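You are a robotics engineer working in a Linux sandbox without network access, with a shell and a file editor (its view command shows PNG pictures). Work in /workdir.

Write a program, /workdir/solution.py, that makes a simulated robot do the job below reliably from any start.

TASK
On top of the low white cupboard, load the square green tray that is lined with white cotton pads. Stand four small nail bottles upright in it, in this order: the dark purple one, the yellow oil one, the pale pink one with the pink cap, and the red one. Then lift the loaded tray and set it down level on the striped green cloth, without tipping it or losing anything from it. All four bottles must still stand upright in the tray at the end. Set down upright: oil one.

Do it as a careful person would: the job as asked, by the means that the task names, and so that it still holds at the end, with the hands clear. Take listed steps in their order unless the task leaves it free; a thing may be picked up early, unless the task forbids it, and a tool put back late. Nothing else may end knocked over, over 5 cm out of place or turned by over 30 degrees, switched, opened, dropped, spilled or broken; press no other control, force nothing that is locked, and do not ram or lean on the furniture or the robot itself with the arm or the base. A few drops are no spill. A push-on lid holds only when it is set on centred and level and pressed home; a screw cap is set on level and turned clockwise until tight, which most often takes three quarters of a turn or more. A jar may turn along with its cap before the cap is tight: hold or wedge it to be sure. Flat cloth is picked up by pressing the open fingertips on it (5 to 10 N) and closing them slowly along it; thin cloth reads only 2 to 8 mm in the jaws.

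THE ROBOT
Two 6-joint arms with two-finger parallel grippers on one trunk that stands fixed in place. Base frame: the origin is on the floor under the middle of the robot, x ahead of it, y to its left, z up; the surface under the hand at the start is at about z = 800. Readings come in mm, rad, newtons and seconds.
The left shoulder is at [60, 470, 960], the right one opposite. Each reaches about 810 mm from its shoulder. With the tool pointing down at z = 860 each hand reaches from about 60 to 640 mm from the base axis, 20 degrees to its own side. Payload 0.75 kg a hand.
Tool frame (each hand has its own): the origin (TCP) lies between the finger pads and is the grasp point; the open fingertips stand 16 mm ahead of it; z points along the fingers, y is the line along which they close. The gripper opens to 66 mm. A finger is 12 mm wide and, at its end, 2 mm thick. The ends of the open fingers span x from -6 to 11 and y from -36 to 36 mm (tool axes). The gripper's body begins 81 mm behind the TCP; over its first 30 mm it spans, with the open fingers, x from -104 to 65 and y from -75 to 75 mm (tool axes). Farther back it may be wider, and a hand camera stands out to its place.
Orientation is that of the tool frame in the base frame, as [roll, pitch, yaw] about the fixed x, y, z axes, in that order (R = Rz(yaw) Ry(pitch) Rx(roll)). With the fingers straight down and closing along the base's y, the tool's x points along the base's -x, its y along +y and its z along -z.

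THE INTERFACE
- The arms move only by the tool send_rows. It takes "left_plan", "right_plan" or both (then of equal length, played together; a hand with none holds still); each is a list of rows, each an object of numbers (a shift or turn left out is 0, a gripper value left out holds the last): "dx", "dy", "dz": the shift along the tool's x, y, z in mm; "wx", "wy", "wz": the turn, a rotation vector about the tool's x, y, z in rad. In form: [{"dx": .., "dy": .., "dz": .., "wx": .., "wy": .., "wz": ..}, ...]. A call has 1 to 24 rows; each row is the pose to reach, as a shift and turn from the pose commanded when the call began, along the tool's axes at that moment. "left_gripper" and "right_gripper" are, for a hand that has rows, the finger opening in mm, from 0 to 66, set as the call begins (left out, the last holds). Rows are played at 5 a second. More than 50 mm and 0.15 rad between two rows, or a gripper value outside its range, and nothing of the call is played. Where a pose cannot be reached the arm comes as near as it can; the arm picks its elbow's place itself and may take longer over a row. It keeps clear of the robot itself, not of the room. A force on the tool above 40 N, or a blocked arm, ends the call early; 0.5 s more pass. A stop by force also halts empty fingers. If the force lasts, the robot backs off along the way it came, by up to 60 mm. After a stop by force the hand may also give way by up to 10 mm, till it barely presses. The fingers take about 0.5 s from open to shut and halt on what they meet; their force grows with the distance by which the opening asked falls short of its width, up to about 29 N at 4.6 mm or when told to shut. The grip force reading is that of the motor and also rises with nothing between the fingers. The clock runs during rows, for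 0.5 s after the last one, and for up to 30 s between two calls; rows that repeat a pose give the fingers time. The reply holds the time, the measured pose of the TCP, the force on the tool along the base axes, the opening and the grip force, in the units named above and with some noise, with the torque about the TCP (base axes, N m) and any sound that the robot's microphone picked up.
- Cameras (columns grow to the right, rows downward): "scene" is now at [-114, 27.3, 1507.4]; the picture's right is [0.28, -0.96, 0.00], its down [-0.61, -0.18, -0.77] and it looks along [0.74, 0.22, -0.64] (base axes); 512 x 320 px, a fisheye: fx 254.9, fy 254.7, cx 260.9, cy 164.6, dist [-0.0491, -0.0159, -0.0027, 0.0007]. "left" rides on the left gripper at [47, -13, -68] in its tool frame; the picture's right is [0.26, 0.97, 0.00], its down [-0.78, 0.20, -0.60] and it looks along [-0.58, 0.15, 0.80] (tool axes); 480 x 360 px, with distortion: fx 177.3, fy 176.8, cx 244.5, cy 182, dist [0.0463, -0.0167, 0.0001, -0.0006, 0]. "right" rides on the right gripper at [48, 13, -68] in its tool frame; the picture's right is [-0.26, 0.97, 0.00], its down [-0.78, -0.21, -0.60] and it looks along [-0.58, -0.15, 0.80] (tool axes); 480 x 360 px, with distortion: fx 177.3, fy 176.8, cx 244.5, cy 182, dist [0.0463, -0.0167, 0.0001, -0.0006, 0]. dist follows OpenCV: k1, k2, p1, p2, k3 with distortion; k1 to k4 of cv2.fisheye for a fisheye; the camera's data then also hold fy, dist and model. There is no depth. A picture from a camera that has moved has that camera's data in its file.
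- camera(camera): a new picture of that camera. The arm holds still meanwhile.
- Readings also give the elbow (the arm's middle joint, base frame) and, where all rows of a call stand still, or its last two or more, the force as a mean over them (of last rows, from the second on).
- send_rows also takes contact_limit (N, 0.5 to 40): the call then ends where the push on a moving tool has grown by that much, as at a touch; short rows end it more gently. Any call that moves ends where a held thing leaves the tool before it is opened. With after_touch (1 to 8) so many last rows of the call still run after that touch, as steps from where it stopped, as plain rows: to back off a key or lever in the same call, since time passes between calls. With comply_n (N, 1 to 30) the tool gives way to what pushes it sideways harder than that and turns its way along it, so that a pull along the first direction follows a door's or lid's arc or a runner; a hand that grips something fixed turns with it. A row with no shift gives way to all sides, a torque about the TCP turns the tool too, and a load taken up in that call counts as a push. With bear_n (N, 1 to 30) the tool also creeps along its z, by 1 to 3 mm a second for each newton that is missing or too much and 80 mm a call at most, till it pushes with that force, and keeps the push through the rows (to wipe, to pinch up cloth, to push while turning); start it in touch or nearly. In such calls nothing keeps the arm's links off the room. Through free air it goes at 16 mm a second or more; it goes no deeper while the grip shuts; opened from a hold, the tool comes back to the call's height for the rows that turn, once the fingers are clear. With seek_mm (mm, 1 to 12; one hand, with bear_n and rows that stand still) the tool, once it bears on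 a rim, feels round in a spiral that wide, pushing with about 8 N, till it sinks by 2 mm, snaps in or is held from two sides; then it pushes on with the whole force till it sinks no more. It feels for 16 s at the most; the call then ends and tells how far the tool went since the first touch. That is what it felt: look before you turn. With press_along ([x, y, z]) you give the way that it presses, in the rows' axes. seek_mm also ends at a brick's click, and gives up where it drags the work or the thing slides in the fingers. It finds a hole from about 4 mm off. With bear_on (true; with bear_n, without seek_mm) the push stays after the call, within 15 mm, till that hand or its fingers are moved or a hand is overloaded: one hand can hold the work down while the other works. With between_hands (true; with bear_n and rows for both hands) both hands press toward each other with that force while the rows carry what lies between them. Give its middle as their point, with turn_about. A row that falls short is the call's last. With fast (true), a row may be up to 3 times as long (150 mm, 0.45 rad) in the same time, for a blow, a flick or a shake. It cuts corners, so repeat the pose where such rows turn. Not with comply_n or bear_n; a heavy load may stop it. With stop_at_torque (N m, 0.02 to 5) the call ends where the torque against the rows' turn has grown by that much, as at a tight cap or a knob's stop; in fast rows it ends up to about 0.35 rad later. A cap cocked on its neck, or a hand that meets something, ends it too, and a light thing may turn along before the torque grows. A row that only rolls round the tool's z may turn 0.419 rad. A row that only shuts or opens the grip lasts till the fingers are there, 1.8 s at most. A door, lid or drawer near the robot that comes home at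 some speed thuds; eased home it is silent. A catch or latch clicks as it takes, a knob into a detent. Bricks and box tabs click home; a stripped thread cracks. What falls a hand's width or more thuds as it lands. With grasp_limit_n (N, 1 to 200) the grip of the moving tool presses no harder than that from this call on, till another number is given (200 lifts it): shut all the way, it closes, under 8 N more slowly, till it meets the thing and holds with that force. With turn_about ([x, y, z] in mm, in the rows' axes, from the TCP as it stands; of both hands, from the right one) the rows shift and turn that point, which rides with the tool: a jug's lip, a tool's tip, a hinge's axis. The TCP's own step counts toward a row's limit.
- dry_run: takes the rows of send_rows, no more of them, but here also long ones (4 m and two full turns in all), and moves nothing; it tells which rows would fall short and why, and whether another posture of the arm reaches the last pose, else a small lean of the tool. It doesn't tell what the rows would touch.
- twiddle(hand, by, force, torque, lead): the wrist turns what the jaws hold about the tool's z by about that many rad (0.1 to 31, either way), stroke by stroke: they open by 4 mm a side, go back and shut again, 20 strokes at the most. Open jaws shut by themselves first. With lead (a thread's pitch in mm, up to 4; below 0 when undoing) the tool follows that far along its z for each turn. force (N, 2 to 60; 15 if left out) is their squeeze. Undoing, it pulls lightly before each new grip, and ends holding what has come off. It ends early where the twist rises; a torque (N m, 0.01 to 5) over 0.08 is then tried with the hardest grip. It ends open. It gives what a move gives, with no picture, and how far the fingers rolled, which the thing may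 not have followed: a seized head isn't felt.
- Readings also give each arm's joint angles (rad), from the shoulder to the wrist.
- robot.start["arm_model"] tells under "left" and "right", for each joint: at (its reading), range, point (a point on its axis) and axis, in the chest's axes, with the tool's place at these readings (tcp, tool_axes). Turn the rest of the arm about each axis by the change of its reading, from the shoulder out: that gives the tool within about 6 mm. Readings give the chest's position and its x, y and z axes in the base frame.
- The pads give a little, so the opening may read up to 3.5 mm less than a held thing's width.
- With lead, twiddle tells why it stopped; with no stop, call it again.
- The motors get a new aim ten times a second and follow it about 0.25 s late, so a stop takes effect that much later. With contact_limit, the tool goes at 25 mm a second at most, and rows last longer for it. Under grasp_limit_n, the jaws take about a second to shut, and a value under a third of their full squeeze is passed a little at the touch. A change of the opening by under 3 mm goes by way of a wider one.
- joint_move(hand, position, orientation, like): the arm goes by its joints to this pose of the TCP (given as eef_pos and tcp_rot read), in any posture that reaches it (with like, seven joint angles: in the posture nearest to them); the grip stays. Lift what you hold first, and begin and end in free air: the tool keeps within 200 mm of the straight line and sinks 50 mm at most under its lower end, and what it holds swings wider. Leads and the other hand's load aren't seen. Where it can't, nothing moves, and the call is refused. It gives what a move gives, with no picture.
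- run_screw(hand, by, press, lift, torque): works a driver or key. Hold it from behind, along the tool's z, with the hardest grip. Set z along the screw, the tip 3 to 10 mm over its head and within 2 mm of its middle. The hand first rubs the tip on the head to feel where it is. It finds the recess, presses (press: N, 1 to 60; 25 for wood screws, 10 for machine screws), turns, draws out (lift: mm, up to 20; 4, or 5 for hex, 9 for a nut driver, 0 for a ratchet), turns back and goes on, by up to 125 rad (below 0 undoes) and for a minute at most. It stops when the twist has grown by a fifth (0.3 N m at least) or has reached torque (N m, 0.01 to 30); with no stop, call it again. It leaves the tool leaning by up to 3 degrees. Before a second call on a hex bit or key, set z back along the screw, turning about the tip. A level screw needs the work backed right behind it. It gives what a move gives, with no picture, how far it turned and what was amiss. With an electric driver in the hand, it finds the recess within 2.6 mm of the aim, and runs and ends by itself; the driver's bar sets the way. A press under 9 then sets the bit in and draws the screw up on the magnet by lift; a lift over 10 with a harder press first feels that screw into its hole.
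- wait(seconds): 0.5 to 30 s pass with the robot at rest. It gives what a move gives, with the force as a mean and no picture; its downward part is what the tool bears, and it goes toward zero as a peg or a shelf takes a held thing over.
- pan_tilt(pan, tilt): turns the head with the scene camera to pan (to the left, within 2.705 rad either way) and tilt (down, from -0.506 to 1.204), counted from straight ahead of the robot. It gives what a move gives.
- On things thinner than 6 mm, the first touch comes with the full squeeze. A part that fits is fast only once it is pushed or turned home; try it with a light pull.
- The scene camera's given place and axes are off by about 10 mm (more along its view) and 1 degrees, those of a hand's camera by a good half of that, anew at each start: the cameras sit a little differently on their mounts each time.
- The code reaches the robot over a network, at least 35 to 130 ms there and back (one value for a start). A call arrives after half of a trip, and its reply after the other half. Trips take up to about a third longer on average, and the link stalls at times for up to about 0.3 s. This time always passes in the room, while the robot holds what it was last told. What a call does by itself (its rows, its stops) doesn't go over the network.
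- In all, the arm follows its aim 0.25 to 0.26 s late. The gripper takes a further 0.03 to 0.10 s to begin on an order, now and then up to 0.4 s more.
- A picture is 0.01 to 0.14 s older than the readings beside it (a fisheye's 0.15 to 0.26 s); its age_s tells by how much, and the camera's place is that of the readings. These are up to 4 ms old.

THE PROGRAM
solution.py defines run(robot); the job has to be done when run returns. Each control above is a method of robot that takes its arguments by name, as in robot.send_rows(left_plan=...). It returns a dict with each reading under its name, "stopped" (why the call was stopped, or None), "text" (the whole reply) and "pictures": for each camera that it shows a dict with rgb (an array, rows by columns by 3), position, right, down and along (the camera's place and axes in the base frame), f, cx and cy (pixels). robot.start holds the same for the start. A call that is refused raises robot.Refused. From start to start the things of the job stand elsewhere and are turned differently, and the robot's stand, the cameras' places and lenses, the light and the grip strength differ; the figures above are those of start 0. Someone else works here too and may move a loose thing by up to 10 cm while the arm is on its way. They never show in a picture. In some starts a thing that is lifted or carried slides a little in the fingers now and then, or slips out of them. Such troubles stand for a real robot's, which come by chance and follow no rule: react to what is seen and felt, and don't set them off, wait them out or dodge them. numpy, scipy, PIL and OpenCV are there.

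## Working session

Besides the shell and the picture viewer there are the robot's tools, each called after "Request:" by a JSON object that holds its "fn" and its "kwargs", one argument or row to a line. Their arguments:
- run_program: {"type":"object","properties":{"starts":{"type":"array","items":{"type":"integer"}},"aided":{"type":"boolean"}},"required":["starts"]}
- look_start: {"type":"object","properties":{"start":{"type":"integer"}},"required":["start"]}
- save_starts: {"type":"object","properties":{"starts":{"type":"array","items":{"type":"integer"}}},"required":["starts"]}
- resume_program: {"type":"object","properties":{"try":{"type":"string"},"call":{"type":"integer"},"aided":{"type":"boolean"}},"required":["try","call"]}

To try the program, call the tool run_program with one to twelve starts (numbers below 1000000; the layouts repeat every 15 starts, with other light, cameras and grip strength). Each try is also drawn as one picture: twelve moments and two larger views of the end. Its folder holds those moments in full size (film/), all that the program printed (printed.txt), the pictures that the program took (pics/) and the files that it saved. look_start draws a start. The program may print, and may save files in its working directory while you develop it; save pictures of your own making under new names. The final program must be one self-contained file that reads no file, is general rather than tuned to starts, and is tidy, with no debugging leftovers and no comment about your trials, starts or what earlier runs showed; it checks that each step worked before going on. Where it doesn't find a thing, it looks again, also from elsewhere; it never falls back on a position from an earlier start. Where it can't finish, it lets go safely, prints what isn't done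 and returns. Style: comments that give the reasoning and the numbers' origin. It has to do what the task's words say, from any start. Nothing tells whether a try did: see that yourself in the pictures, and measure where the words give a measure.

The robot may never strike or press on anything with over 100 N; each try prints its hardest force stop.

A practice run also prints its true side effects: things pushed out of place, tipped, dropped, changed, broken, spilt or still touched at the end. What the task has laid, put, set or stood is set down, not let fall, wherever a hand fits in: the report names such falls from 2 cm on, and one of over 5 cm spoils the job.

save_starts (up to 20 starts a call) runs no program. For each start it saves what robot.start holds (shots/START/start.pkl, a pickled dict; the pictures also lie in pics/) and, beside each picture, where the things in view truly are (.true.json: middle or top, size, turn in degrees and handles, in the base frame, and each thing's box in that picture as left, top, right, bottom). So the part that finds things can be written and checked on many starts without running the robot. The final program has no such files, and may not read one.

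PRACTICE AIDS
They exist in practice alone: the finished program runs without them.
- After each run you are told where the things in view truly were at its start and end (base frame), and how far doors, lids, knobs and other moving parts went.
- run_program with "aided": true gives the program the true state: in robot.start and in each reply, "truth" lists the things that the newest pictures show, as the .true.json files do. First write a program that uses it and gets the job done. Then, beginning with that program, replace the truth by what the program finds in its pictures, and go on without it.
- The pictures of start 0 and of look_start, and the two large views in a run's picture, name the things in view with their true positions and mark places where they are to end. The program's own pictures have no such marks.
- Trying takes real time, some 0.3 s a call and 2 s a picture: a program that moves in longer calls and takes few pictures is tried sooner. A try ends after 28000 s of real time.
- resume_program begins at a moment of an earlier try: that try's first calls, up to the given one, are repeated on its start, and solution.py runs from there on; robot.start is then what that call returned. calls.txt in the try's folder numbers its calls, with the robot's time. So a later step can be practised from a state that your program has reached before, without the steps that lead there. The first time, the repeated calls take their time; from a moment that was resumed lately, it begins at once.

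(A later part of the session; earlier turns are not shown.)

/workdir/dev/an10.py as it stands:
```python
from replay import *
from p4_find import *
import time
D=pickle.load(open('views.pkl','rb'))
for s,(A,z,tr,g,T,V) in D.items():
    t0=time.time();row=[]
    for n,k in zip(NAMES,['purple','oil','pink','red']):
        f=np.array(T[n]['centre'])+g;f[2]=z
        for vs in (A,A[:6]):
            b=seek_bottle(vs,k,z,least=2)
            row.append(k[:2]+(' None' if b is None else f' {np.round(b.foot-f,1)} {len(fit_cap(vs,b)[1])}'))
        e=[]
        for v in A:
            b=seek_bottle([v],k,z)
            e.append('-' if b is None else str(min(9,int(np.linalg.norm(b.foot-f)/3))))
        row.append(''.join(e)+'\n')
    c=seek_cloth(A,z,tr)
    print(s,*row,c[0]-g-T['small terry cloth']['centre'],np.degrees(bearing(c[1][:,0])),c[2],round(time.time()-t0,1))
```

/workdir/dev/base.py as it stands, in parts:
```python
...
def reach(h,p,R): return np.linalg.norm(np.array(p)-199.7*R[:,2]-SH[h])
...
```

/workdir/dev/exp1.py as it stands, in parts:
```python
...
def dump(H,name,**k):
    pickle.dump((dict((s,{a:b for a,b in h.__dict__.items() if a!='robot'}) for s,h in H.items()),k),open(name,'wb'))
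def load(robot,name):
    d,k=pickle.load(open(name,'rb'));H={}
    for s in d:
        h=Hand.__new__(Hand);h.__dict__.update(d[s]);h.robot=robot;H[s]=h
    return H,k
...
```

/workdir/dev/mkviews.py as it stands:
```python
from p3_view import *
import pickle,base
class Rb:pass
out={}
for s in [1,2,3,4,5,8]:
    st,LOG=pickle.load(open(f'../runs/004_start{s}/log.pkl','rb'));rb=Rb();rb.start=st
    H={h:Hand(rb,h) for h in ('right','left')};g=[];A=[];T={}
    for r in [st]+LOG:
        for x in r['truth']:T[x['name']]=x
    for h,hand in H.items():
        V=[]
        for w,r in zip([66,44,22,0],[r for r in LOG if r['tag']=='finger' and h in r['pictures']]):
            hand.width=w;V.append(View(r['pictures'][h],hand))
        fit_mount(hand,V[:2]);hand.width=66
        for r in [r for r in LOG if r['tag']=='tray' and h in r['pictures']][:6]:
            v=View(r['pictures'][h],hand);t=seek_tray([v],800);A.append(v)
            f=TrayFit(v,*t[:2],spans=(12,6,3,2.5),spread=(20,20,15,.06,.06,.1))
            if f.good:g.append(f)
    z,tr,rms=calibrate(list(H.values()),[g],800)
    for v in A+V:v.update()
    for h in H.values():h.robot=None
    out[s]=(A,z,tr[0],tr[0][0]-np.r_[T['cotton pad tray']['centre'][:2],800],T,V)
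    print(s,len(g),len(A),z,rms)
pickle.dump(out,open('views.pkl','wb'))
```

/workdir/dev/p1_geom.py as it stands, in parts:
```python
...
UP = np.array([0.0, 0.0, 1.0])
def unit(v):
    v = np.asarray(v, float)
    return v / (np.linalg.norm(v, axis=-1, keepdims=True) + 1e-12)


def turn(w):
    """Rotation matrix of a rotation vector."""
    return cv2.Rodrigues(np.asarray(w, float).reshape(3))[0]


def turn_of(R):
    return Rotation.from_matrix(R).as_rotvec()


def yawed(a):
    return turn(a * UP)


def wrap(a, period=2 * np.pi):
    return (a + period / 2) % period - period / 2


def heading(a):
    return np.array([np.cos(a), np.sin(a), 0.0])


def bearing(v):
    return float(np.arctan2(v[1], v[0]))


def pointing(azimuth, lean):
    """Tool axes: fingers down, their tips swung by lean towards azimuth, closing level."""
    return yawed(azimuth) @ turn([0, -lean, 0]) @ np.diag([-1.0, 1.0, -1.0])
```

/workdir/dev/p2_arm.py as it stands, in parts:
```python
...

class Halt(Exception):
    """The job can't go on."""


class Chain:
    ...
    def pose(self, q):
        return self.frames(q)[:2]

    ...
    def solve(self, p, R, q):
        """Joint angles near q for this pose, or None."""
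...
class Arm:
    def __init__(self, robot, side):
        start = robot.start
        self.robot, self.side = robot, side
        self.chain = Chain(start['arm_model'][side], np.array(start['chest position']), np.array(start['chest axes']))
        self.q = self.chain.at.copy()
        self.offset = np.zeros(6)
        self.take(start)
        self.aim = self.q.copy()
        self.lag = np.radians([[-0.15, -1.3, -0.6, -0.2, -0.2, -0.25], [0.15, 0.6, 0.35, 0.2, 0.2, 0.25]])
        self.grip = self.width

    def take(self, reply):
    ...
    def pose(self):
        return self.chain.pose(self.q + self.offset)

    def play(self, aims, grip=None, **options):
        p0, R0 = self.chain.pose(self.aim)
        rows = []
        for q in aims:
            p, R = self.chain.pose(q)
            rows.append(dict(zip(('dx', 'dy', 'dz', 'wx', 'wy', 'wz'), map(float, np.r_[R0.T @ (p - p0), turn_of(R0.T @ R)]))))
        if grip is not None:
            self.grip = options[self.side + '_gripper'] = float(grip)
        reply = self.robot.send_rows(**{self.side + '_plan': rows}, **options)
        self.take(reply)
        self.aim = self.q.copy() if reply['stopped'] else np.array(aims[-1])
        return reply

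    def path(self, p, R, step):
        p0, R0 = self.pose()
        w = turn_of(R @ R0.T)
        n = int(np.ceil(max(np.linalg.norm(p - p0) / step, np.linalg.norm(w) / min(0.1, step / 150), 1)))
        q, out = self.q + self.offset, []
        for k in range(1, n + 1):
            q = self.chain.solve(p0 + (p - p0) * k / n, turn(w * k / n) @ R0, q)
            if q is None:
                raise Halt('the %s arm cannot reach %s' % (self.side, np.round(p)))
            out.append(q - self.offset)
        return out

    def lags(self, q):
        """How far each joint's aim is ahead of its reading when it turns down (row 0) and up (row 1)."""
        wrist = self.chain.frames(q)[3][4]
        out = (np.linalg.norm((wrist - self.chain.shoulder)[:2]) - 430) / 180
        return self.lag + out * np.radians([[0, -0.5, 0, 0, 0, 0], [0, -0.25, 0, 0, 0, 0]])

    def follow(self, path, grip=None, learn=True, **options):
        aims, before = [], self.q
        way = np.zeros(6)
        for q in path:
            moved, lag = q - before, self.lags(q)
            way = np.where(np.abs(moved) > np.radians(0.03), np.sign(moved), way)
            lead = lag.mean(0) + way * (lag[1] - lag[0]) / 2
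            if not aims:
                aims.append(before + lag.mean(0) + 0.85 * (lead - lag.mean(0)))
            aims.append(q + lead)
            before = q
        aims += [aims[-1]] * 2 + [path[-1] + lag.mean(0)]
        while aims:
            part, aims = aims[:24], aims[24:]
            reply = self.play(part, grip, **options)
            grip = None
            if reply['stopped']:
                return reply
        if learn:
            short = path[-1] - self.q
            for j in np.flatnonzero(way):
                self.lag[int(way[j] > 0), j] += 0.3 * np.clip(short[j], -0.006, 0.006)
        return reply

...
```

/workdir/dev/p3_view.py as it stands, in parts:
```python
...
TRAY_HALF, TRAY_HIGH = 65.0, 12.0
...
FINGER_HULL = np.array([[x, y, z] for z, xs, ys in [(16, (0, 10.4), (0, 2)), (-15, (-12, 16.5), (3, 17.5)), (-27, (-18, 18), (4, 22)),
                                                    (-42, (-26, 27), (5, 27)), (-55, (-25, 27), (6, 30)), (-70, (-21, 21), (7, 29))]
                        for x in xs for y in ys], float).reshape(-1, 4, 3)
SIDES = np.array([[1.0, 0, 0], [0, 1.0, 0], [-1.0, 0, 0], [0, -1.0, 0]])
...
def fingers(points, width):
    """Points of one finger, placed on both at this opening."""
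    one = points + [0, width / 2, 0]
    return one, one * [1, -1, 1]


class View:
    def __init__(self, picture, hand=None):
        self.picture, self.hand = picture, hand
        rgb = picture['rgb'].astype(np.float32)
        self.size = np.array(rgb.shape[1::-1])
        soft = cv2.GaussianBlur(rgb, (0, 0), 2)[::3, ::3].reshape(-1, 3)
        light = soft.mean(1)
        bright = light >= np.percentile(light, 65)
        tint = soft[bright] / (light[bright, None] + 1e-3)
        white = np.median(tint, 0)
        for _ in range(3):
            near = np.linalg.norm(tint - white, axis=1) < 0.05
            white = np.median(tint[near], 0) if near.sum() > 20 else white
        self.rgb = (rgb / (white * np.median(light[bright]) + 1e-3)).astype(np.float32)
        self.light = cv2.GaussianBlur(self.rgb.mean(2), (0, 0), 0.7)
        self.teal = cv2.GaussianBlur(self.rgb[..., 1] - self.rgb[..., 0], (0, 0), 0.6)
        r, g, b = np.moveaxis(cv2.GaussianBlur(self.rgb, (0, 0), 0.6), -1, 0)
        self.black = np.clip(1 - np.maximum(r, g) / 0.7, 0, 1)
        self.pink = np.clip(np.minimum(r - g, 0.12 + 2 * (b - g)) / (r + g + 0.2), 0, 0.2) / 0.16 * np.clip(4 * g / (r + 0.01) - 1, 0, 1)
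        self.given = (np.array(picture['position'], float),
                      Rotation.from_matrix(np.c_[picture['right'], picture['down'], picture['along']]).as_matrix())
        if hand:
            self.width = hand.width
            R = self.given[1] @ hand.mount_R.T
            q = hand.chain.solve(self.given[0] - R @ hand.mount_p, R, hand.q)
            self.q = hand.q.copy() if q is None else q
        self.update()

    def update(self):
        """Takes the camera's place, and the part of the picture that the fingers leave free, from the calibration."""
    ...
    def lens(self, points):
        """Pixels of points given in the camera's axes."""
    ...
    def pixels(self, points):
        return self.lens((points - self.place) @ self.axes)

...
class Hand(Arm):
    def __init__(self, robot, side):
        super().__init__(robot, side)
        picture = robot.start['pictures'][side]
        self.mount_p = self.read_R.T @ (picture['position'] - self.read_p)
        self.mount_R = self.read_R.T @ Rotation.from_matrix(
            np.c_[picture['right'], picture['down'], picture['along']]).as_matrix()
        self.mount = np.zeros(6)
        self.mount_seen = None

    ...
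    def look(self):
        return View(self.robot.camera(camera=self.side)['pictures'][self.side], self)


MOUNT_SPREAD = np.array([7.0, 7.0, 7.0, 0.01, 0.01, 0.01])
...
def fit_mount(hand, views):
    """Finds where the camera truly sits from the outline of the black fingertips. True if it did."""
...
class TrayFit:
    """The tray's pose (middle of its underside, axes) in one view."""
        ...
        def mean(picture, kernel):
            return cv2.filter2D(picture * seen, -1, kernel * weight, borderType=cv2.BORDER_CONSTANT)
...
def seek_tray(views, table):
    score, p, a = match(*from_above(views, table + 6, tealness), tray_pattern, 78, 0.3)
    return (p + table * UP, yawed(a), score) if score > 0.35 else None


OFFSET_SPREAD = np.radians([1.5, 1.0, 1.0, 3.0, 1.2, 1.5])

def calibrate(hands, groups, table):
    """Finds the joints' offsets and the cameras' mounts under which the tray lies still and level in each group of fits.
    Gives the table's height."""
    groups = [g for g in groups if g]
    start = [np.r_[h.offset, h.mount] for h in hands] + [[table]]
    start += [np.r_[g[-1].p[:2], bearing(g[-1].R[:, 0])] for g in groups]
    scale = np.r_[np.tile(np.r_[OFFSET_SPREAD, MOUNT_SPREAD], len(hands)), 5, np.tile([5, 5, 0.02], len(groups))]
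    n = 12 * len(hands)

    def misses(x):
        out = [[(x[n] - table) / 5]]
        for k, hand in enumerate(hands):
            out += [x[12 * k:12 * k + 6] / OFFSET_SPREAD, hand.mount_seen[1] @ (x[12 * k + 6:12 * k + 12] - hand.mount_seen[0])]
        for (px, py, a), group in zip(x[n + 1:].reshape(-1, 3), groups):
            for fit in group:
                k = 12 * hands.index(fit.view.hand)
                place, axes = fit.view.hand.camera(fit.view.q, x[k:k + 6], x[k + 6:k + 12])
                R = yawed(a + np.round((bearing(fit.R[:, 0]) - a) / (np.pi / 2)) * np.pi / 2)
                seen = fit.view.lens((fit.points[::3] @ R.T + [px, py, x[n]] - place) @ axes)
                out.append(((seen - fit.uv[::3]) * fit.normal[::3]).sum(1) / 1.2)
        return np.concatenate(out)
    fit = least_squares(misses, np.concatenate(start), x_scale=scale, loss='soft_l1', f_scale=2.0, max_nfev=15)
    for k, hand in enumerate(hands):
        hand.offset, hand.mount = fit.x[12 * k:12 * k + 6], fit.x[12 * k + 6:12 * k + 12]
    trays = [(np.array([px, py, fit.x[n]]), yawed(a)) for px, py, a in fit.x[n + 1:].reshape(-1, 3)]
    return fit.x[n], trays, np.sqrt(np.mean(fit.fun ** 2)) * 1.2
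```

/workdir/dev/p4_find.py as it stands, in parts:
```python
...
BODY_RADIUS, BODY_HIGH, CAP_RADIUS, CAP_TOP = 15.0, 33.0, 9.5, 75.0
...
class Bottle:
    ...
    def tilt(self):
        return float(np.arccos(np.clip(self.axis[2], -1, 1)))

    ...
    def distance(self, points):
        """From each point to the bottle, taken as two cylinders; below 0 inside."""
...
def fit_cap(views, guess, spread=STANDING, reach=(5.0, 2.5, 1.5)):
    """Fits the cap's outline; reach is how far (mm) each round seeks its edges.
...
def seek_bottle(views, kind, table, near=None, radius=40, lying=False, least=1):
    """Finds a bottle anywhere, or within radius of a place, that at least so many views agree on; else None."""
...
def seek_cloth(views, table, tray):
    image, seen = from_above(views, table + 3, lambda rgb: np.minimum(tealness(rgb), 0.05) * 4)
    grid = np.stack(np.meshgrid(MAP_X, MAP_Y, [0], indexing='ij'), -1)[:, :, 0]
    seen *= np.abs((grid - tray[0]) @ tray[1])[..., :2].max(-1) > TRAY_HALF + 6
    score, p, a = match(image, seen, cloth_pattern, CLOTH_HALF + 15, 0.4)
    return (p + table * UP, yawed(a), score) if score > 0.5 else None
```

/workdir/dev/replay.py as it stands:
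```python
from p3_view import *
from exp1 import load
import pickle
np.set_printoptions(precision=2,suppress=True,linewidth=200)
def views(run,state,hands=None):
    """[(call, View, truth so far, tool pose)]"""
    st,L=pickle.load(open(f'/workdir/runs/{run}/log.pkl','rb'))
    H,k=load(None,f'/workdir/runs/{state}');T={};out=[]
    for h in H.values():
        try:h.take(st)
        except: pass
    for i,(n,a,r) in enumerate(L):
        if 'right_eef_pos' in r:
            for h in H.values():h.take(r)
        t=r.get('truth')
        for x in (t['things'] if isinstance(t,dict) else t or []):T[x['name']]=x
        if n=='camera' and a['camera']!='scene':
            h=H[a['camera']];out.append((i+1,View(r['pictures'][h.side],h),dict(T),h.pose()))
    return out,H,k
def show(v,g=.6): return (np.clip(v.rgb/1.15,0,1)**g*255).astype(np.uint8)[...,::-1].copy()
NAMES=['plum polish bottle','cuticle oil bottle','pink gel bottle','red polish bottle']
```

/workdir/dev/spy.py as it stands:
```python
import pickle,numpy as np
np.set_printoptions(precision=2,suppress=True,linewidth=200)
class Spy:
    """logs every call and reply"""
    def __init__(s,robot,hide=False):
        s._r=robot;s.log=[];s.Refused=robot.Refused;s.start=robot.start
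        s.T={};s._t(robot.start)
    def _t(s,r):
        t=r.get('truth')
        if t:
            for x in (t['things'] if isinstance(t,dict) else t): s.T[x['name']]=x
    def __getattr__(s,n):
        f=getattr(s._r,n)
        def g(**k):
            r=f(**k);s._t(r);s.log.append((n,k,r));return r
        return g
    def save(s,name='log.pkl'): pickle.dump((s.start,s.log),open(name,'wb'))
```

```bash
cd /workdir/dev
sed -i 's/np.minimum(r - g, 0.12 + 2 \* (b - g))/np.minimum(r - g, 0.28 + 2 * (b - g))/' p3_view.py
python - <<'EOF'
import pickle,numpy as np
st=pickle.load(open('/workdir/shots/0/start.pkl','rb'));print(np.round(st['arm_model']['right']['range'],2).tolist())
EOF
cat > p5_plan.py <<'EOF'
from p4_find import *
#--
PAD = np.array([5.0, 0.0, 11.0])        # the middle of the fingertips' pads, tool frame
FINGER_END = np.array([5.2, 0.0, 16.0])
SLACK = 24.0
GRIP_HEIGHT = 60.0
CARRY = 19.0
OPEN_PICK, OPEN_PLACE, OPEN_WALL = 46.0, 32.0, 13.0
ROOM = 12.0


def hand_points(width):
    """Points on the right hand's fingers, rail and camera (tool frame)."""
    finger = [a + t * (b - a) for a, b in zip(FINGER_HULL, FINGER_HULL[1:]) for t in (0, 1 / 3, 2 / 3)]
    finger = np.array([c[k] + t * (c[k + 2] - c[k]) for c in finger for k in (0, 1) for t in np.linspace(0, 1, 4)])
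    rail = [[x, y, z] for x in (-21, 0, 21) for y in np.linspace(-75, 75, 13) for z in (-72, -95)]
    camera = [[x, y, z] for x, z in ((41, -73), (54, -64), (60, -72), (65, -81)) for y in (3, 15, 27)]
    bracket = [[x, y, z] for x, z in ((-55, -105), (-80, -105), (-104, -105), (-104, -135)) for y in (-25, 0, 25)]
    return np.vstack([*fingers(finger, width), rail, camera, bracket])


HAND = {w: hand_points(w) for w in (OPEN_PICK, OPEN_PLACE, OPEN_WALL)}
BOTTLE_POINTS = np.array([r * heading(a) + h * UP for a in np.arange(12) * np.pi / 6
                          for r, h in ((BODY_RADIUS, 0), (BODY_RADIUS, BODY_HIGH), (CAP_RADIUS, 55), (CAP_RADIUS, CAP_TOP))])


def room(points, others):
    """The least distance from points to the other bottles."""
    return min([b.distance(points).min() for b in others] + [100.0])


def merit(free):
    """More than ROOM is worth nothing more; the last few millimetres are worth much."""
    return min(free, ROOM) - 3 * max(5 - free, 0)


def plan_pick(chain, foot, others):
    """The best way to take a standing bottle by its cap. Gives (merit, p, R) or None."""
    cap, best = foot + GRIP_HEIGHT * UP, None
    for swing in np.radians([0, 12, -12, 24, -24, 36, -36, 50, -50]):
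        for lean in np.radians(np.arange(18, 71, 2)):
            R = pointing(bearing(cap - chain.shoulder) + swing, lean)
            p = cap - R @ PAD
            if chain.slack(p + CARRY * UP, R) >= SLACK:
                value = merit(room(p + HAND[OPEN_PICK] @ R.T, others)) - 3 * abs(swing) - 12 * lean
                if best is None or value > best[0]:
                    best = value, p, R
                break
    return best


def plan_place(chain, held, R, spot, others):
    """The best way to stand a bottle (held: tool frame) on spot, turning only about the vertical. Gives (merit, p, R) or None."""
    w = np.cross(R @ held.axis, UP)
    R, best = turn(unit(w) * np.arctan2(np.linalg.norm(w), (R @ held.axis)[2])) @ R, None
    radial = bearing(spot - chain.shoulder) - bearing(np.cross(R[:, 1], UP))
    for swing in np.radians([0, 15, -15, 30, -30, 45, -45, 60, -60]):
        turned = yawed(radial + swing) @ R
        p = spot - turned @ held.foot
        if chain.slack(p + CARRY * UP, turned) >= SLACK:
            value = merit(room(p + HAND[OPEN_PLACE] @ turned.T, others)) - 4 * abs(swing)
            if best is None or value > best[0]:
                best = value, p, turned
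    return best


def plan_spots(chain, waiting, spots, loaded):
    """Of all ways to share out the free spots, takes the one with the most room. Gives the first bottle's spot."""
    def total(order):
        value, placed = 0, list(loaded)
        for k, (bottle, spot) in enumerate(zip(waiting, order)):
            others = placed + waiting[k + 1:]
            pick = plan_pick(chain, bottle.foot, others)
            if pick:
                held = Bottle(bottle.kind, (bottle.foot - pick[1]) @ pick[2], pick[2][2])
                place = plan_place(chain, held, pick[2], spot, others)
                value += pick[0] + (place[0] if place else -100)
            placed.append(Bottle(bottle.kind, spot))
        return value
    return max(permutations(spots, min(len(waiting), len(spots))), key=total)[0]


def plan_carry(chain, held, start, goal, others):
    """A low way for the held bottle round the others, straight or by one corner. Gives its poses, or None."""
    (p0, R0), (p1, R1) = start, goal
    a, b, w = p0 + R0 @ held.foot, p1 + R1 @ held.foot, turn_of(R1 @ R0.T)
    points = np.vstack([HAND[OPEN_PLACE], held.foot + BOTTLE_POINTS @ R0])
    need = min(ROOM, room(p0 + points @ R0.T, others) - 1, room(p1 + points @ R1.T, others) - 1)
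    steps = np.arange(-200, 201, 16.0)
    corners = [(a + b) / 2 + [x, y, 0] for x in steps for y in steps] + [(a + b) / 2]
    corners = [c for c in corners if min(a[0], b[0]) - 45 < c[0] < max(a[0], b[0]) + 45]
    for c in sorted(corners, key=lambda c: np.linalg.norm(c - a) + np.linalg.norm(c - b)):
        first, whole = np.linalg.norm(c - a), np.linalg.norm(c - a) + np.linalg.norm(c - b)
        poses = []
        for t in np.linspace(0, 1, int(whole / 10) + 2)[1:]:
            R = turn(t * w) @ R0
            p = np.array([np.interp(t * whole, [0, first, whole], k) for k in zip(a, c, b)]) - R @ held.foot
            if chain.slack(p, R) < SLACK - 8 or room(p + points @ R.T, others) < need:
                break
            poses.append((p, R))
        else:
            return poses
    return None


WALL = TRAY_HALF - 1.5
MOST_TURN = np.radians(25)
SAG = np.radians(1.0)


def tray_spots(tray, wall):
    """Four places in the tray; the two by the wall that will be gripped leave room for the inner finger."""
    out, along = SIDES[wall], np.cross(UP, SIDES[wall])
    return [tray[0] + tray[1] @ (v * out + s * u * along + 2 * UP) for v, u in ((-35, 33), (19, 38)) for s in (1, -1)]


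def plan_tray(hand, tray, cloth, bottles, walls=range(4)):
    """The best grip on a wall from which the hand reaches the cloth too. Gives (wall, p, R, the tray's turn) or None."""
    by = np.clip(wrap(bearing(cloth[1][:, 0]) - bearing(tray[1][:, 0]), np.pi / 2), -MOST_TURN, MOST_TURN)
    best = None
    for wall in walls:
        out = tray[1] @ SIDES[wall]
        along = np.cross(UP, out)
        others = bottles or [Bottle('', s) for s in tray_spots(tray, wall)]
        for sign in (1, -1):
            R = turn(SAG * along) @ pointing(bearing(sign * along), 0)
            for shift in (0, 3, -3, 6, -6, 10, -10):
                p = tray[0] + WALL * out + shift * along + 2.0 * UP - R @ FINGER_END
                ends = [(p + 60 * UP, R), (cloth[0] + yawed(by) @ (p - tray[0]), yawed(by) @ R)]
                slack = min(hand.chain.slack(*e) for e in ends)
                roll = max(abs(wrap(bearing(-e[1][:, 0]) - bearing(e[0] - hand.chain.shoulder))) for e in ends)
                value = merit(room(p + HAND[OPEN_WALL] @ R.T, others)) - 0.25 * abs(shift) - roll + 0.05 * min(slack, 90)
                if slack >= SLACK / 2 and (best is None or value > best[0]) and all(hand.reaches(*e) for e in ends):
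                    best = value, wall, p, R, by
    return best and best[1:]
EOF
python - <<'EOF'
p='p1_geom.py';s=open(p).read()
s="from itertools import permutations\n\n"+s;open(p,'w').write(s)
p='p2_arm.py';s=open(p).read()
old=s[s.index("    def path(self"):s.index("    def lags(self")]
new='''    def reaches(self, p, R):
        azimuth = bearing(p - self.chain.shoulder)
        q = self.chain.solve(p, R, [azimuth, 0.3, 1.3, 0, 1.3, wrap(azimuth - bearing(np.cross(R[:, 1], UP)))])
        return q is not None and np.abs(q[:, None] - self.chain.range).min() > 0.06

    def line(self, p, R, step):
        """Poses on the straight way there, at most step mm (and a like turn) apart."""
        p0, R0 = self.pose()
        w = turn_of(R @ R0.T)
        n = int(np.ceil(max(np.linalg.norm(p - p0) / step, np.linalg.norm(w) / min(0.1, step / 200), 1)))
        return [(p0 + (p - p0) * k / n, turn(w * k / n) @ R0) for k in range(1, n + 1)]

    def joints(self, poses):
        q, out = self.q + self.offset, []
        for p, R in poses:
            q = self.chain.solve(p, R, q)
            if q is None:
                raise Mishap('the %s arm cannot reach %s' % (self.side, np.round(p)))
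            out.append(q - self.offset)
        return out

'''
s=s.replace(old,new)
old=s[s.index("    def follow(self"):]
new='''    def follow(self, poses, grip=None, **options):
        path = self.joints(poses)
        aims, before = [], self.q
        way = np.zeros(6)
        for q in path:
            moved, lag = q - before, self.lags(q)
            way = np.where(np.abs(moved) > np.radians(0.03), np.sign(moved), way)
            lead = way * (lag[1] - lag[0]) / 2
            if not aims:
                aims.append(before + lag.mean(0) + 0.85 * lead)
            aims.append(q + lag.mean(0) + lead)
            before = q
        aims += [aims[-1]] * 2 + [path[-1] + lag.mean(0)]
        while aims:
            part, aims = aims[:24], aims[24:]
            if self.play(part, grip, **options)['stopped']:
                raise Mishap('the %s arm was stopped: %s' % (self.side, self.reply['stopped']))
            grip = None
        short = path[-1] - self.q
        for j in np.flatnonzero(way * self.free):
            self.lag[int(way[j] > 0), j] += 0.3 * np.clip(short[j], -0.006, 0.006)

    def move(self, p, R=None, step=30.0, within=None, grip=None, **options):
        p = np.asarray(p, float)
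        R = self.pose()[1] if R is None else R
        self.follow(self.line(p, R, step), grip, **options)
        for _ in range(3):
            if within is None or np.linalg.norm(self.pose()[0] - p) < within:
                break
            self.follow(self.line(p, R, step), **options)

    def hold(self, rows=2, grip=None, **options):
        return self.play([self.aim] * rows, grip, **options)
'''
s=s.replace(old,new).replace("        self.grip = self.width\n","        self.free = True\n").replace("self.grip = options[","options[")
s=s.replace('''class Halt(Exception):
    """The job can't go on."""
''','''class Mishap(Exception):
    """A step didn't work; it may be tried again."""
''')
open(p,'w').write(s)
EOF
cat > an11.py <<'EOF'
from p5_plan import *
import pickle,json,glob,time
np.set_printoptions(precision=0,suppress=True,linewidth=200)
class Rb:pass
K=dict(zip(['purple','oil','pink','red'],[(545,-90),(545,10),(500,100),(390,110)]))
SH={4:(-50,0),12:(-50,0),13:(-50,0),7:(50,-50),9:(-50,-50),14:(-50,-100)}
for s in range(15):
    rb=Rb();rb.start=pickle.load(open(f'../shots/{s}/start.pkl','rb'));h=Hand(rb,'right');T={}
    for f in glob.glob(f'../shots/{s}/pics/*.true.json'):
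        for t in json.load(open(f))['things']:T[t['name']]=t
    d=np.array(SH.get(s,(0,0)));t=T['cotton pad tray'];tray=(np.r_[t['centre'][:2],800],yawed(np.radians(t['yaw'])));cloth=(np.r_[d+[427,-252],800],yawed(-.035))
    vs=[View(rb.start['pictures'][c]) if c=='scene' else View(rb.start['pictures'][c],Hand(rb,c)) for c in('scene','left','right')];f=seek_tray(vs,800)
    t0=time.time();wall,p,R,by=plan_tray(h,tray,cloth,[]);spots=tray_spots(tray,wall)
    out=f'{s} {tray[0][:2]} {t["yaw"]} seek {f and (f[0]-tray[0])[:2]} wall {wall} room {room(p+HAND[OPEN_WALL]@R.T,[Bottle("",x) for x in spots]):.0f} slack {h.chain.slack(p,R):.0f} |'
    W=[Bottle(k,np.r_[d+v,800]) for k,v in K.items()];Ld=[]
    while W:
        spot=plan_spots(h.chain,W,spots,Ld);b=W.pop(0);o=W+Ld;i=[x is spot for x in spots].index(True);spots.pop(i)
        _,p,R=plan_pick(h.chain,b.foot,o);held=Bottle(b.kind,(b.foot-p)@R,R[2]);_,p2,R2=plan_place(h.chain,held,R,spot,o)
        way=plan_carry(h.chain,held,(p+CARRY*UP,R),(p2+17*UP,R2),o)
        out+=f' l{np.degrees(np.arccos(-R[2,2])):.0f} r{room(p+HAND[OPEN_PICK]@R.T,o):.0f}/{room(p2+HAND[OPEN_PLACE]@R2.T,o):.0f} w{way and len(way)*10-int(np.linalg.norm(p2-p))} |';Ld.append(Bottle(b.kind,spot))
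    print(out,round(time.time()-t0,1))
EOF
python an11.py
```

```text
[[-3.05, 3.05], [-1.82, 1.22], [0.0, 0.0], [0.03, 3.11], [-3.05, 3.05], [-1.83, 2.2], [-3.05, 3.05]]
0 [392. -63.] -7.0 seek [ 7. -3.] wall 2 room 5 slack 108 | l18 r58/100 w8 | l34 r56/15 w8 | l46 r33/27 w12 | l30 r68/19 w7 | 0.8
1 [439. -11.] -11.0 seek [-10.  -1.] wall 3 room 5 slack 64 | l18 r58/98 w8 | l34 r56/20 w3 | l46 r14/15 w51 | l30 r60/16 w7 | 0.8
2 [411.  -8.] -90.0 seek [  9. -10.] wall 0 room 5 slack 73 | l18 r58/58 w6 | l34 r30/34 w23 | l46 r13/28 w23 | l30 r29/32 wNone | 0.9
3 [415. -26.] -54.0 seek [-1. -4.] wall 3 room 5 slack 98 | l18 r58/70 w10 | l34 r18/38 w45 | l46 r33/12 w1 | l30 r25/27 w3 | 0.8
4 [355. -62.] -92.0 seek [  5. -19.] wall 3 room 5 slack 131 | l18 r60/100 w4 | l24 r55/22 w9 | l36 r40/26 w20 | l22 r78/18 w7 | 0.7
5 [431. -25.] -107.0 seek [-17. -11.] wall 0 room 5 slack 84 | l18 r58/43 w6 | l34 r15/31 w5 | l46 r29/32 w9 | l30 r25/36 w29 | 0.8
6 [431. -58.] 68.0 seek [-53. -29.] wall 2 room 5 slack 110 | l18 r58/66 w3 | l34 r18/30 w17 | l46 r26/32 w67 | l30 r51/37 w9 | 1.0
7 [477. -70.] 128.0 seek None wall 1 room 5 slack 91 | l18 r55/59 w4 | l34 r18/39 w50 | l44 r30/15 w3 | l26 r32/32 w9 | 0.8
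8 [408. -24.] -110.0 seek [18. -6.] wall 0 room 5 slack 99 | l18 r58/62 w2 | l34 r24/29 w24 | l46 r17/32 w44 | l30 r30/38 w40 | 0.9
9 [364. -69.] -74.0 seek [ 14. -24.] wall 0 room 5 slack 134 | l18 r58/57 w3 | l18 r46/35 w28 | l24 r35/19 w6 | l18 r37/22 wNone | 0.7
10 [434. -56.] 168.0 seek [-8.  5.] wall 1 room 5 slack 100 | l18 r58/60 w6 | l34 r18/32 w12 | l46 r29/29 w55 | l30 r53/34 w24 | 1.0
11 [436. -75.] -1.0 seek [-10.  -6.] wall 3 room 5 slack 103 | l18 r58/72 w10 | l34 r18/36 w21 | l46 r33/27 w45 | l30 r75/30 w37 | 1.1
12 [377. -17.] 97.0 seek [-11. -16.] wall 2 room 5 slack 96 | l18 r60/51 w7 | l24 r28/33 w25 | l36 r15/26 w15 | l22 r45/29 wNone | 0.8
13 [356. -25.] -178.0 seek [-2. -2.] wall 0 room 5 slack 102 | l18 r60/100 w2 | l24 r44/21 w5 | l36 r19/27 w42 | l22 r46/18 w3 | 0.7
14 [ 369. -166.] 3.0 seek [-6. 22.] wall 3 room 5 slack 208 | l18 r56/79 w8 | l18 r43/33 w24 | l18 r48/18 w23 | l18 r82/25 wNone | 0.9
```

```bash
cd /workdir/dev; python - <<'EOF'
p='p5_plan.py';s=open(p).read()
s=s.replace("""                value += pick[0] + (place[0] if place else -100)
""","""                way = np.linspace(bottle.foot, spot, 20) + CARRY * UP
                value += pick[0] + (place[0] if place else -100) + 0.3 * min(room(way, others), 35)
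""").replace("((-35, 33), (19, 38))","((-36, 32), (15, 39))")
open(p,'w').write(s)
p='p3_view.py';s=open(p).read()
a=s.index("def calibrate(")
s=s[:a]+'''def calibrate(hands, fits, table):
    """Finds the joints' offsets and the cameras' mounts under which the tray lies still and level in all the fits.
    Gives the tray's pose and the edges' mean miss in pixels."""
    start = [np.r_[h.offset, h.mount] for h in hands] + [fits[-1].p[:2], [table, bearing(fits[-1].R[:, 0])]]
    scale = np.r_[np.tile(np.r_[OFFSET_SPREAD, MOUNT_SPREAD], len(hands)), 5, 5, 5, 0.02]

    def misses(x):
        out = []
        for fit in fits:
            k = 12 * hands.index(fit.view.hand)
            place, axes = fit.view.hand.camera(fit.view.q, x[k:k + 6], x[k + 6:k + 12])
            R = yawed(x[-1] + np.round((bearing(fit.R[:, 0]) - x[-1]) / (np.pi / 2)) * np.pi / 2)
            seen = fit.view.lens((fit.points[::3] @ R.T + x[-4:-1] - place) @ axes)
            out.append(((seen - fit.uv[::3]) * fit.normal[::3]).sum(1))
        for k, hand in enumerate(hands):
            out += [x[12 * k:12 * k + 6] / OFFSET_SPREAD, hand.mount_seen[1] @ (x[12 * k + 6:12 * k + 12] - hand.mount_seen[0])]
        return np.concatenate(out + [[(x[-2] - table) / 4]])
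    fit = least_squares(misses, np.concatenate(start), x_scale=scale, loss='soft_l1', f_scale=2.0, max_nfev=20)
    for k, hand in enumerate(hands):
        hand.offset, hand.mount = fit.x[12 * k:12 * k + 6], fit.x[12 * k + 6:12 * k + 12]
    ends = np.cumsum([len(f.points[::3]) for f in fits])
    return (fit.x[-4:-1], yawed(fit.x[-1])), max(np.abs(part).mean() for part in np.split(fit.fun, ends)[:-1])
'''
open(p,'w').write(s)
s=open('mkviews.py').read().replace("z,tr,rms=calibrate(list(H.values()),[g],800)","tr,rms=calibrate(list(H.values()),g,800);z=tr[0][2];tr=[tr]");open('mkviews.py','w').write(s)
EOF
python an11.py | grep -c None; python an11.py | cut -d']' -f3- | tail -15 | grep None
cat > p6_job.py <<'EOF'
from p5_plan import *
#--
ORDER = ['purple', 'oil', 'pink', 'red']
TABLE = 800.0
PARK = np.array([290.0, 190.0, 1125.0])
LOOKOUTS = [(450, -40), (420, -260), (440, 90), (540, -120), (330, -100), (540, 40), (330, 60), (500, -330)]
ROUGH = dict(spans=(12, 6, 3, 2.5), spread=(20, 20, 15, 0.06, 0.06, 0.1))


def facing(p, target, roll=0.0):
    d = target - p
    return pointing(bearing(d), np.arctan2(np.hypot(d[0], d[1]), -d[2])) @ yawed(roll)


class Job:
    def __init__(self, robot):
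        self.robot = robot
        self.hand, self.watcher = Hand(robot, 'right'), Hand(robot, 'left')
        self.table = TABLE
        self.tray = self.cloth = self.wall = None
        self.bottles = {}

    # Looking

    def look_at(self, target, distance=260.0, lean=30, swing=0, roll=0):
        """A picture of target from the right hand, which leans further where it wouldn't reach."""
        hand, target = self.hand, np.r_[target[:2], self.table]
        for degrees in range(lean, 66, 3):
            R = pointing(bearing(target - hand.chain.shoulder) + np.radians(swing), np.radians(degrees)) @ yawed(np.radians(roll))
            p = target - distance * R[:, 2]
            p[2] = max(p[2], self.clear_height(R))
            if hand.chain.slack(p, R) > 1.5 * SLACK:
                break
        hand.move(p, R, grip=66)
        return hand.look()

    def clear_height(self, R):
        return self.table + CAP_TOP + 24 - (HAND[OPEN_PICK] @ R[2]).min()

    def watch(self, target):
        """A picture of target from the left hand."""
        target = np.r_[target[:2], self.table]
        way = unit((PARK - target) * [1, 1, 0])
        for back in range(220, 600, 20):
            p = target + min(back, (PARK - target) @ way) * way + (PARK[2] - self.table) * UP
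            if self.watcher.chain.slack(p, facing(p, target)) > 2 * SLACK:
                break
        self.watcher.move(p, facing(p, target))
        return self.watcher.look()

    def fit_tray(self, view):
        """The tray's pose if this view shows it on the cupboard, near where it was or elsewhere; else None."""
        fit = TrayFit(view, *self.tray)
        if not fit.good:
            found = seek_tray([view], self.table)
            fit = found and TrayFit(view, *found[:2])
            if not (fit and fit.good):
                return None
        was = bearing(self.tray[1][:, 0])
        return np.r_[fit.p[:2], self.table], yawed(was + wrap(bearing(fit.R[:, 0]) - was, np.pi / 2))

    def find_tray(self):
        for target, swing in [(self.tray[0], 0), (self.tray[0], 30)] + [(t, 0) for t in LOOKOUTS]:
            tray = self.fit_tray(self.look_at(target, 170 if target is self.tray[0] else 260, 15, swing))
            if tray:
                moved = np.linalg.norm(tray[0] - self.tray[0]) > 20
                self.take_tray(tray)
                if not moved:
                    return
                return self.take_tray(self.fit_tray(self.look_at(tray[0], 170, 15)) or tray)
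        raise Mishap('the tray is not to be seen')

    def take_tray(self, tray):
        """What stands in the tray moves with it."""
        for kind, bottle in self.bottles.items():
            if self.loaded(kind):
                self.bottles[kind] = Bottle(kind, tray[0] + tray[1] @ self.tray[1].T @ (bottle.foot - self.tray[0]))
        self.tray = tray

    def find_bottle(self, kind, views=()):
        """Looks where the bottle was, from three sides, and then all over the cupboard."""
        views, was = list(views), self.bottles.get(kind)
        places = [(was.foot, swing) for swing in (0, 30, -30)] if was else []
        for target, swing in places + [(t, 0) for t in LOOKOUTS]:
            views.append(self.look_at(target, 220, swing=swing))
            bottle = len(views) > 1 and (seek_bottle(views, kind, self.table, least=2) or
                                         seek_bottle(views, kind, self.table, lying=True, least=2))
            if bottle:
                self.bottles[kind] = bottle
                return bottle
        raise Mishap('the %s bottle is not to be seen' % kind)

    def find_cloth(self, views=()):
        views = list(views)
        for target in ([self.cloth[0]] if self.cloth else []) + LOOKOUTS:
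            views.append(self.look_at(target, 300, 15))
            found = seek_cloth(views, self.table, self.tray)
            if found:
                self.cloth = found[:2]
                if np.linalg.norm(found[0][:2] - target[:2]) < 60:
                    return
                self.cloth = (seek_cloth(views + [self.look_at(found[0], 300, 15)], self.table, self.tray) or found)[:2]
                return
        raise Mishap('the cloth is not to be seen')

    def loaded(self, kind):
        bottle = self.bottles.get(kind)
        return bool(bottle) and bottle.tilt() < 0.15 and np.abs((bottle.foot - self.tray[0]) @ self.tray[1])[:2].max() < TRAY_HALF - 12

    def others(self, kind):
        return [b for k, b in self.bottles.items() if k != kind]

    # Getting ready

    def get_ready(self):
        hand, watcher = self.hand, self.watcher
        watcher.move([*watcher.pose()[0][:2], PARK[2]])
        middle = np.r_[LOOKOUTS[0], TABLE]
        watcher.move(PARK, facing(PARK, middle))
        for arm in (hand, watcher):
            for attempt in range(4):
                views = []
                for width in (44, 66):
                    arm.hold(3, grip=width)
                    views.append(arm.look())
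                if fit_mount(arm, views):
                    break
                arm.move(arm.pose()[0], arm.pose()[1] @ yawed(0.4))
            else:
                raise Mishap('the %s camera does not show its fingers' % arm.side)
        views = [watcher.look()]
        for target in LOOKOUTS:
            views.append(self.look_at(target))
            found = seek_tray(views[-1:], TABLE) or seek_tray(views, TABLE)
            if found:
                break
        else:
            raise Mishap('the tray is not to be seen')
        views, fits, target = views[:1], [], found[0]
        for how in [(260, 30, 0, 0), (190, 25, -35, 0), (160, 0, 0, -50), (135, 0, 0, 50), (160, 25, 30, 0), (170, 42, 0, 0), (300, 10, -20, 0)]:
            views.append(self.look_at(target, *how))
        views += [self.look_at(t) for t in LOOKOUTS[2::-2]] + [self.look_at(LOOKOUTS[1])]
        for p, roll in [(PARK + [90, -110, 0], 0.6), (PARK + [10, -160, 0], -0.6), (PARK + [70, -60, 0], -0.3)]:
            watcher.move(p, facing(p, target, roll))
            views.append(watcher.look())
        watcher.move(PARK, facing(PARK, middle))
        for view in views:
            found = seek_tray([view], TABLE)
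            fit = found and np.linalg.norm(found[0] - target) < 70 and TrayFit(view, *found[:2], **ROUGH)
            if fit and fit.good:
                fits.append(fit)
        if sum(f.view.hand is hand for f in fits) < 5:
            raise Mishap('too few pictures show the tray')
        self.tray, miss = calibrate([hand, watcher], fits, TABLE)
        self.miss=miss;self.nf=len(fits)
        if miss > 2.0:
            raise Mishap('the pictures of the tray disagree')
        self.table = self.tray[0][2]
        for view in views:
            view.update()
        for kind in ORDER:
            self.bottles[kind] = seek_bottle(views, kind, self.table, least=2) or self.find_bottle(kind)
        self.cloth = seek_cloth(views, self.table, self.tray)
        if not self.cloth:
            self.find_cloth(views)

    # The bottles

    def hover(self, p, R):
        """Over and a little behind the grasp p, R, where the camera shows the whole bottle."""
        p = p + 45 * UP - 30 * unit(np.cross(R[:, 1], UP))
        return np.r_[p[:2], max(p[2], self.clear_height(R))], R

    def grasp_of(self, kind):
        plan = plan_pick(self.hand.chain, self.bottles[kind].foot, self.others(kind))
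        if plan is None:
            raise Mishap('the %s bottle is out of reach' % kind)
        return plan[1:]

    def pick(self, kind):
        """Takes the bottle by its cap. Gives it in the tool's frame."""
        hand = self.hand
        for _ in range(4):
            was = self.bottles[kind]
            hand.move(*self.hover(*self.grasp_of(kind)), grip=OPEN_PICK)
            view = hand.look()
            bottle = seek_bottle([view], kind, self.table, was.foot) or self.find_bottle(kind, [view])
            self.bottles[kind] = bottle
            if bottle.tilt() > 0.3:
                raise Mishap('the %s bottle lies' % kind)
            if np.linalg.norm(bottle.foot - was.foot) < 12 and hand.width < 60:
                break
        else:
            raise Mishap('the %s bottle does not stay where it is' % kind)
        p, R = self.grasp_of(kind)
        hand.move(p, R, step=12)
        for _ in range(4):
            bottle, agree = fit_cap([hand.look()], bottle, (6, 6, 1.5, 0.01, 0.01))
            if not agree:
                raise Mishap('the %s bottle is not between the fingers' % kind)
            self.bottles[kind] = bottle
            p = bottle.at(GRIP_HEIGHT) - R @ PAD
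            if (np.abs((p - hand.pose()[0]) @ R) < [2.5, 1.0, 2.5]).all():
                break
            hand.move(p, R, step=6)
        hand.hold(4, grip=0)
        if not self.holds_cap():
            raise Mishap('the fingers missed the %s bottle' % kind)
        p, R = hand.pose()
        return Bottle(kind, (bottle.foot - p) @ R * [1, 0, 1], bottle.axis @ R * [1, 0, 1])

    def holds_cap(self):
        return 12 < self.hand.width < 22

    def in_hand(self, held):
        """Where the bottle now sits in the fingers."""
        if not self.holds_cap():
            raise Mishap('the %s bottle has slipped out' % held.kind)
        p, R = self.hand.pose()
        bottle, agree = fit_cap([self.hand.look()], Bottle(held.kind, p + R @ held.foot, R @ held.axis), (1, 1, 5, 0.08, 0.08), (8.0, 4.0, 2.5, 1.5))
        return Bottle(held.kind, (bottle.foot - p) @ R, bottle.axis @ R) if agree else held

    def free_spots(self):
        spots = tray_spots(self.tray, self.wall)
        for kind in filter(self.loaded, ORDER):
            spots.pop(int(np.argmin([np.linalg.norm(s - self.bottles[kind].foot) for s in spots])))
        return spots

    def load(self, kind):
        hand = self.hand
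        held = self.pick(kind)
        hand.free = False
        hand.move(hand.pose()[0] + CARRY * UP, step=6)
        held = self.in_hand(held)
        tray = self.fit_tray(self.watcher.look())
        if tray and np.linalg.norm(tray[0] - self.tray[0]) > 7:
            self.take_tray(tray)
        waiting = [self.bottles[k] for k in ORDER if not self.loaded(k)]
        spot = plan_spots(hand.chain, waiting, self.free_spots(), [self.bottles[k] for k in ORDER if self.loaded(k)])
        _, p, R = plan_place(hand.chain, held, hand.pose()[1], spot, self.others(kind))
        way = plan_carry(hand.chain, held, hand.pose(), (p + (CARRY - 2) * UP, R), self.others(kind))
        if way is None:
            raise Mishap('no way')
        hand.follow(way)
        held = self.in_hand(held)
        _, p, R = plan_place(hand.chain, held, hand.pose()[1], spot, self.others(kind))
        hand.move(p + 9 * UP, R, step=6, within=2)
        hand.move(p - 1.0 * UP, R, step=4)
        self.let_go(kind, spot)

    def let_go(self, kind, spot):
        hand = self.hand
        hand.hold(4, grip=OPEN_PLACE)
        hand.free = True
        p, R = hand.pose()
        hand.follow(hand.line(p + 30 * UP, R, 10) + [self.hover(p, R)])
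        bottle, agree = fit_cap([hand.look()], Bottle(kind, spot), (6, 6, 1.5, 0.03, 0.03))
        self.bottles[kind] = bottle
        if not agree:
            self.find_bottle(kind)

    # The tray

    def carry_tray(self):
        hand = self.hand
        self.find_cloth()
        self.find_tray()
        wall, p, R, by = plan_tray(hand, self.tray, self.cloth, list(self.bottles.values()))
        self.watch(self.tray[0])
        hand.move(p + 105 * UP, R, grip=OPEN_WALL, within=2)
        hand.look()
        hand.move(p + 18 * UP, R, step=10, within=1.2)
        hand.look()
        hand.move(p, R, step=5, within=1.5)
        self.pinch()
        p, R = hand.pose()
        hand.free = False
        hand.move(p + 30 * UP, R, step=5)
        self.tray_in_hand()
        goal = self.cloth[0] * [1, 1, 0] + self.table * UP + yawed(by) @ (p - self.tray[0])
        hand.move(goal + 30 * UP, yawed(by) @ R, step=10)
        self.watch(self.cloth[0])
        self.tray_in_hand()
        hand.move(goal + 1 * UP, yawed(by) @ R, step=4)
        self.tray_in_hand()
        hand.hold(4, grip=OPEN_WALL - 2)
        hand.free = True
        hand.move(hand.pose()[0] + 110 * UP, step=10)
        self.take_tray((self.cloth[0] * [1, 1, 0] + self.table * UP, yawed(by) @ self.tray[1]))
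        self.find_tray()

    def pinch(self):
        self.hand.hold(5, grip=0)

    def tray_in_hand(self):
        self.watcher.look()
        self.hand.look()

    def do(self):
        self.get_ready()
        self.wall = plan_tray(self.hand, self.tray, self.cloth, [])[0]
        for kind in ORDER:
            self.load(kind)
        self.carry_tray()
EOF
cat > trace.py <<'EOF'
"""dev wrapper: prints what Job does next to the truth"""
from p6_job import *
import p6_job,pickle,traceback
from spy import Spy
N=dict(purple='plum polish bottle',oil='cuticle oil bottle',pink='pink gel bottle',red='red polish bottle',tray='cotton pad tray',cloth='small terry cloth')
def f(x):
    if isinstance(x,np.ndarray): return '('+','.join('%.1f'%v for v in x)+')'
    return '%.1f'%x if isinstance(x,(float,np.floating)) else str(x)
LOG=open('trace.txt','w')
def say(*a): LOG.write(' '.join(map(f,a))+'\n');LOG.flush()
def foot(t,k):
    return np.array(t['centre'])-[0,0,23 if k in ORDER else 6 if k=='tray' else 3]
def run(robot):
    robot=Spy(robot);job=Job(robot);T=robot.T
    def tr(k):
        t=T.get(N[k]);return '' if not t else f"true {f(foot(t,k))} tilt {t.get('tilt')} yaw {t.get('yaw')}"
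    def wrapm(name,after):
        m=getattr(job,name)
        def g(*a,**k):
            try:r=m(*a,**k)
            except Mishap as e:
                say(len(robot.log),name,'MISHAP',e);raise
            say(len(robot.log),'%.0fs'%job.hand.reply['clock'],name,*after(r,*a));return r
        setattr(job,name,g)
    def err(k,p): return p-foot(T[N[k]],k) if N[k] in T else p
    def world(h):
        p,R=job.hand.pose();b=Bottle(h.kind,p+R@h.foot,R@h.axis);return [h.kind,'tool',h.foot,'err',err(h.kind,b.foot),'tilt',np.degrees(b.tilt()),tr(h.kind),'w',job.hand.width]
    wrapm('get_ready',lambda r:['miss',job.miss,job.nf,'tray',err('tray',job.tray[0]),'cloth',err('cloth',job.cloth[0])]+[err(k,job.bottles[k].foot) for k in ORDER]+[np.degrees(job.hand.offset)])
    wrapm('pick',lambda r,k:world(r));wrapm('in_hand',lambda r,h:world(r))
    wrapm('let_go',lambda r,k,s:[k,'seen-spot',job.bottles[k].foot-s,'err',err(k,job.bottles[k].foot),tr(k)])
    wrapm('find_bottle',lambda r,k,*a:[k,r.foot,np.degrees(r.tilt()),tr(k)])
    wrapm('find_tray',lambda r:[err('tray',job.tray[0]),tr('tray')]);wrapm('find_cloth',lambda r,*a:[err('cloth',job.cloth[0])])
    wrapm('pinch',lambda r,*a:[job.hand.pose()[0],job.hand.width])
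    wrapm('tray_in_hand',lambda r,*a:[job.hand.pose()[0],job.hand.width,tr('tray'),[T[N[k]]['tilt'] for k in ORDER if N[k] in T]])
    try: job.do()
    except Exception as e:
        say(traceback.format_exc());print(repr(e))
    for i,(n,a,r) in enumerate(robot.log):
        if r.get('stopped'):say('STOP',i+1,r['stopped'][:150])
    for h in(job.hand,job.watcher):h.robot=None
    pickle.dump(({h.side:h.__dict__ for h in(job.hand,job.watcher)},dict(table=job.table,tray=job.tray,cloth=job.cloth,bottles=job.bottles,wall=job.wall)),open('state.pkl','wb'))
    robot.save()
EOF
cat > ../solution.py <<'EOF'
import sys; sys.path.insert(0,'/workdir/dev')
from trace import run
EOF
mv trace.py tracer.py; sed -i 's/from trace /from tracer /' ../solution.py
```

```text
1
```

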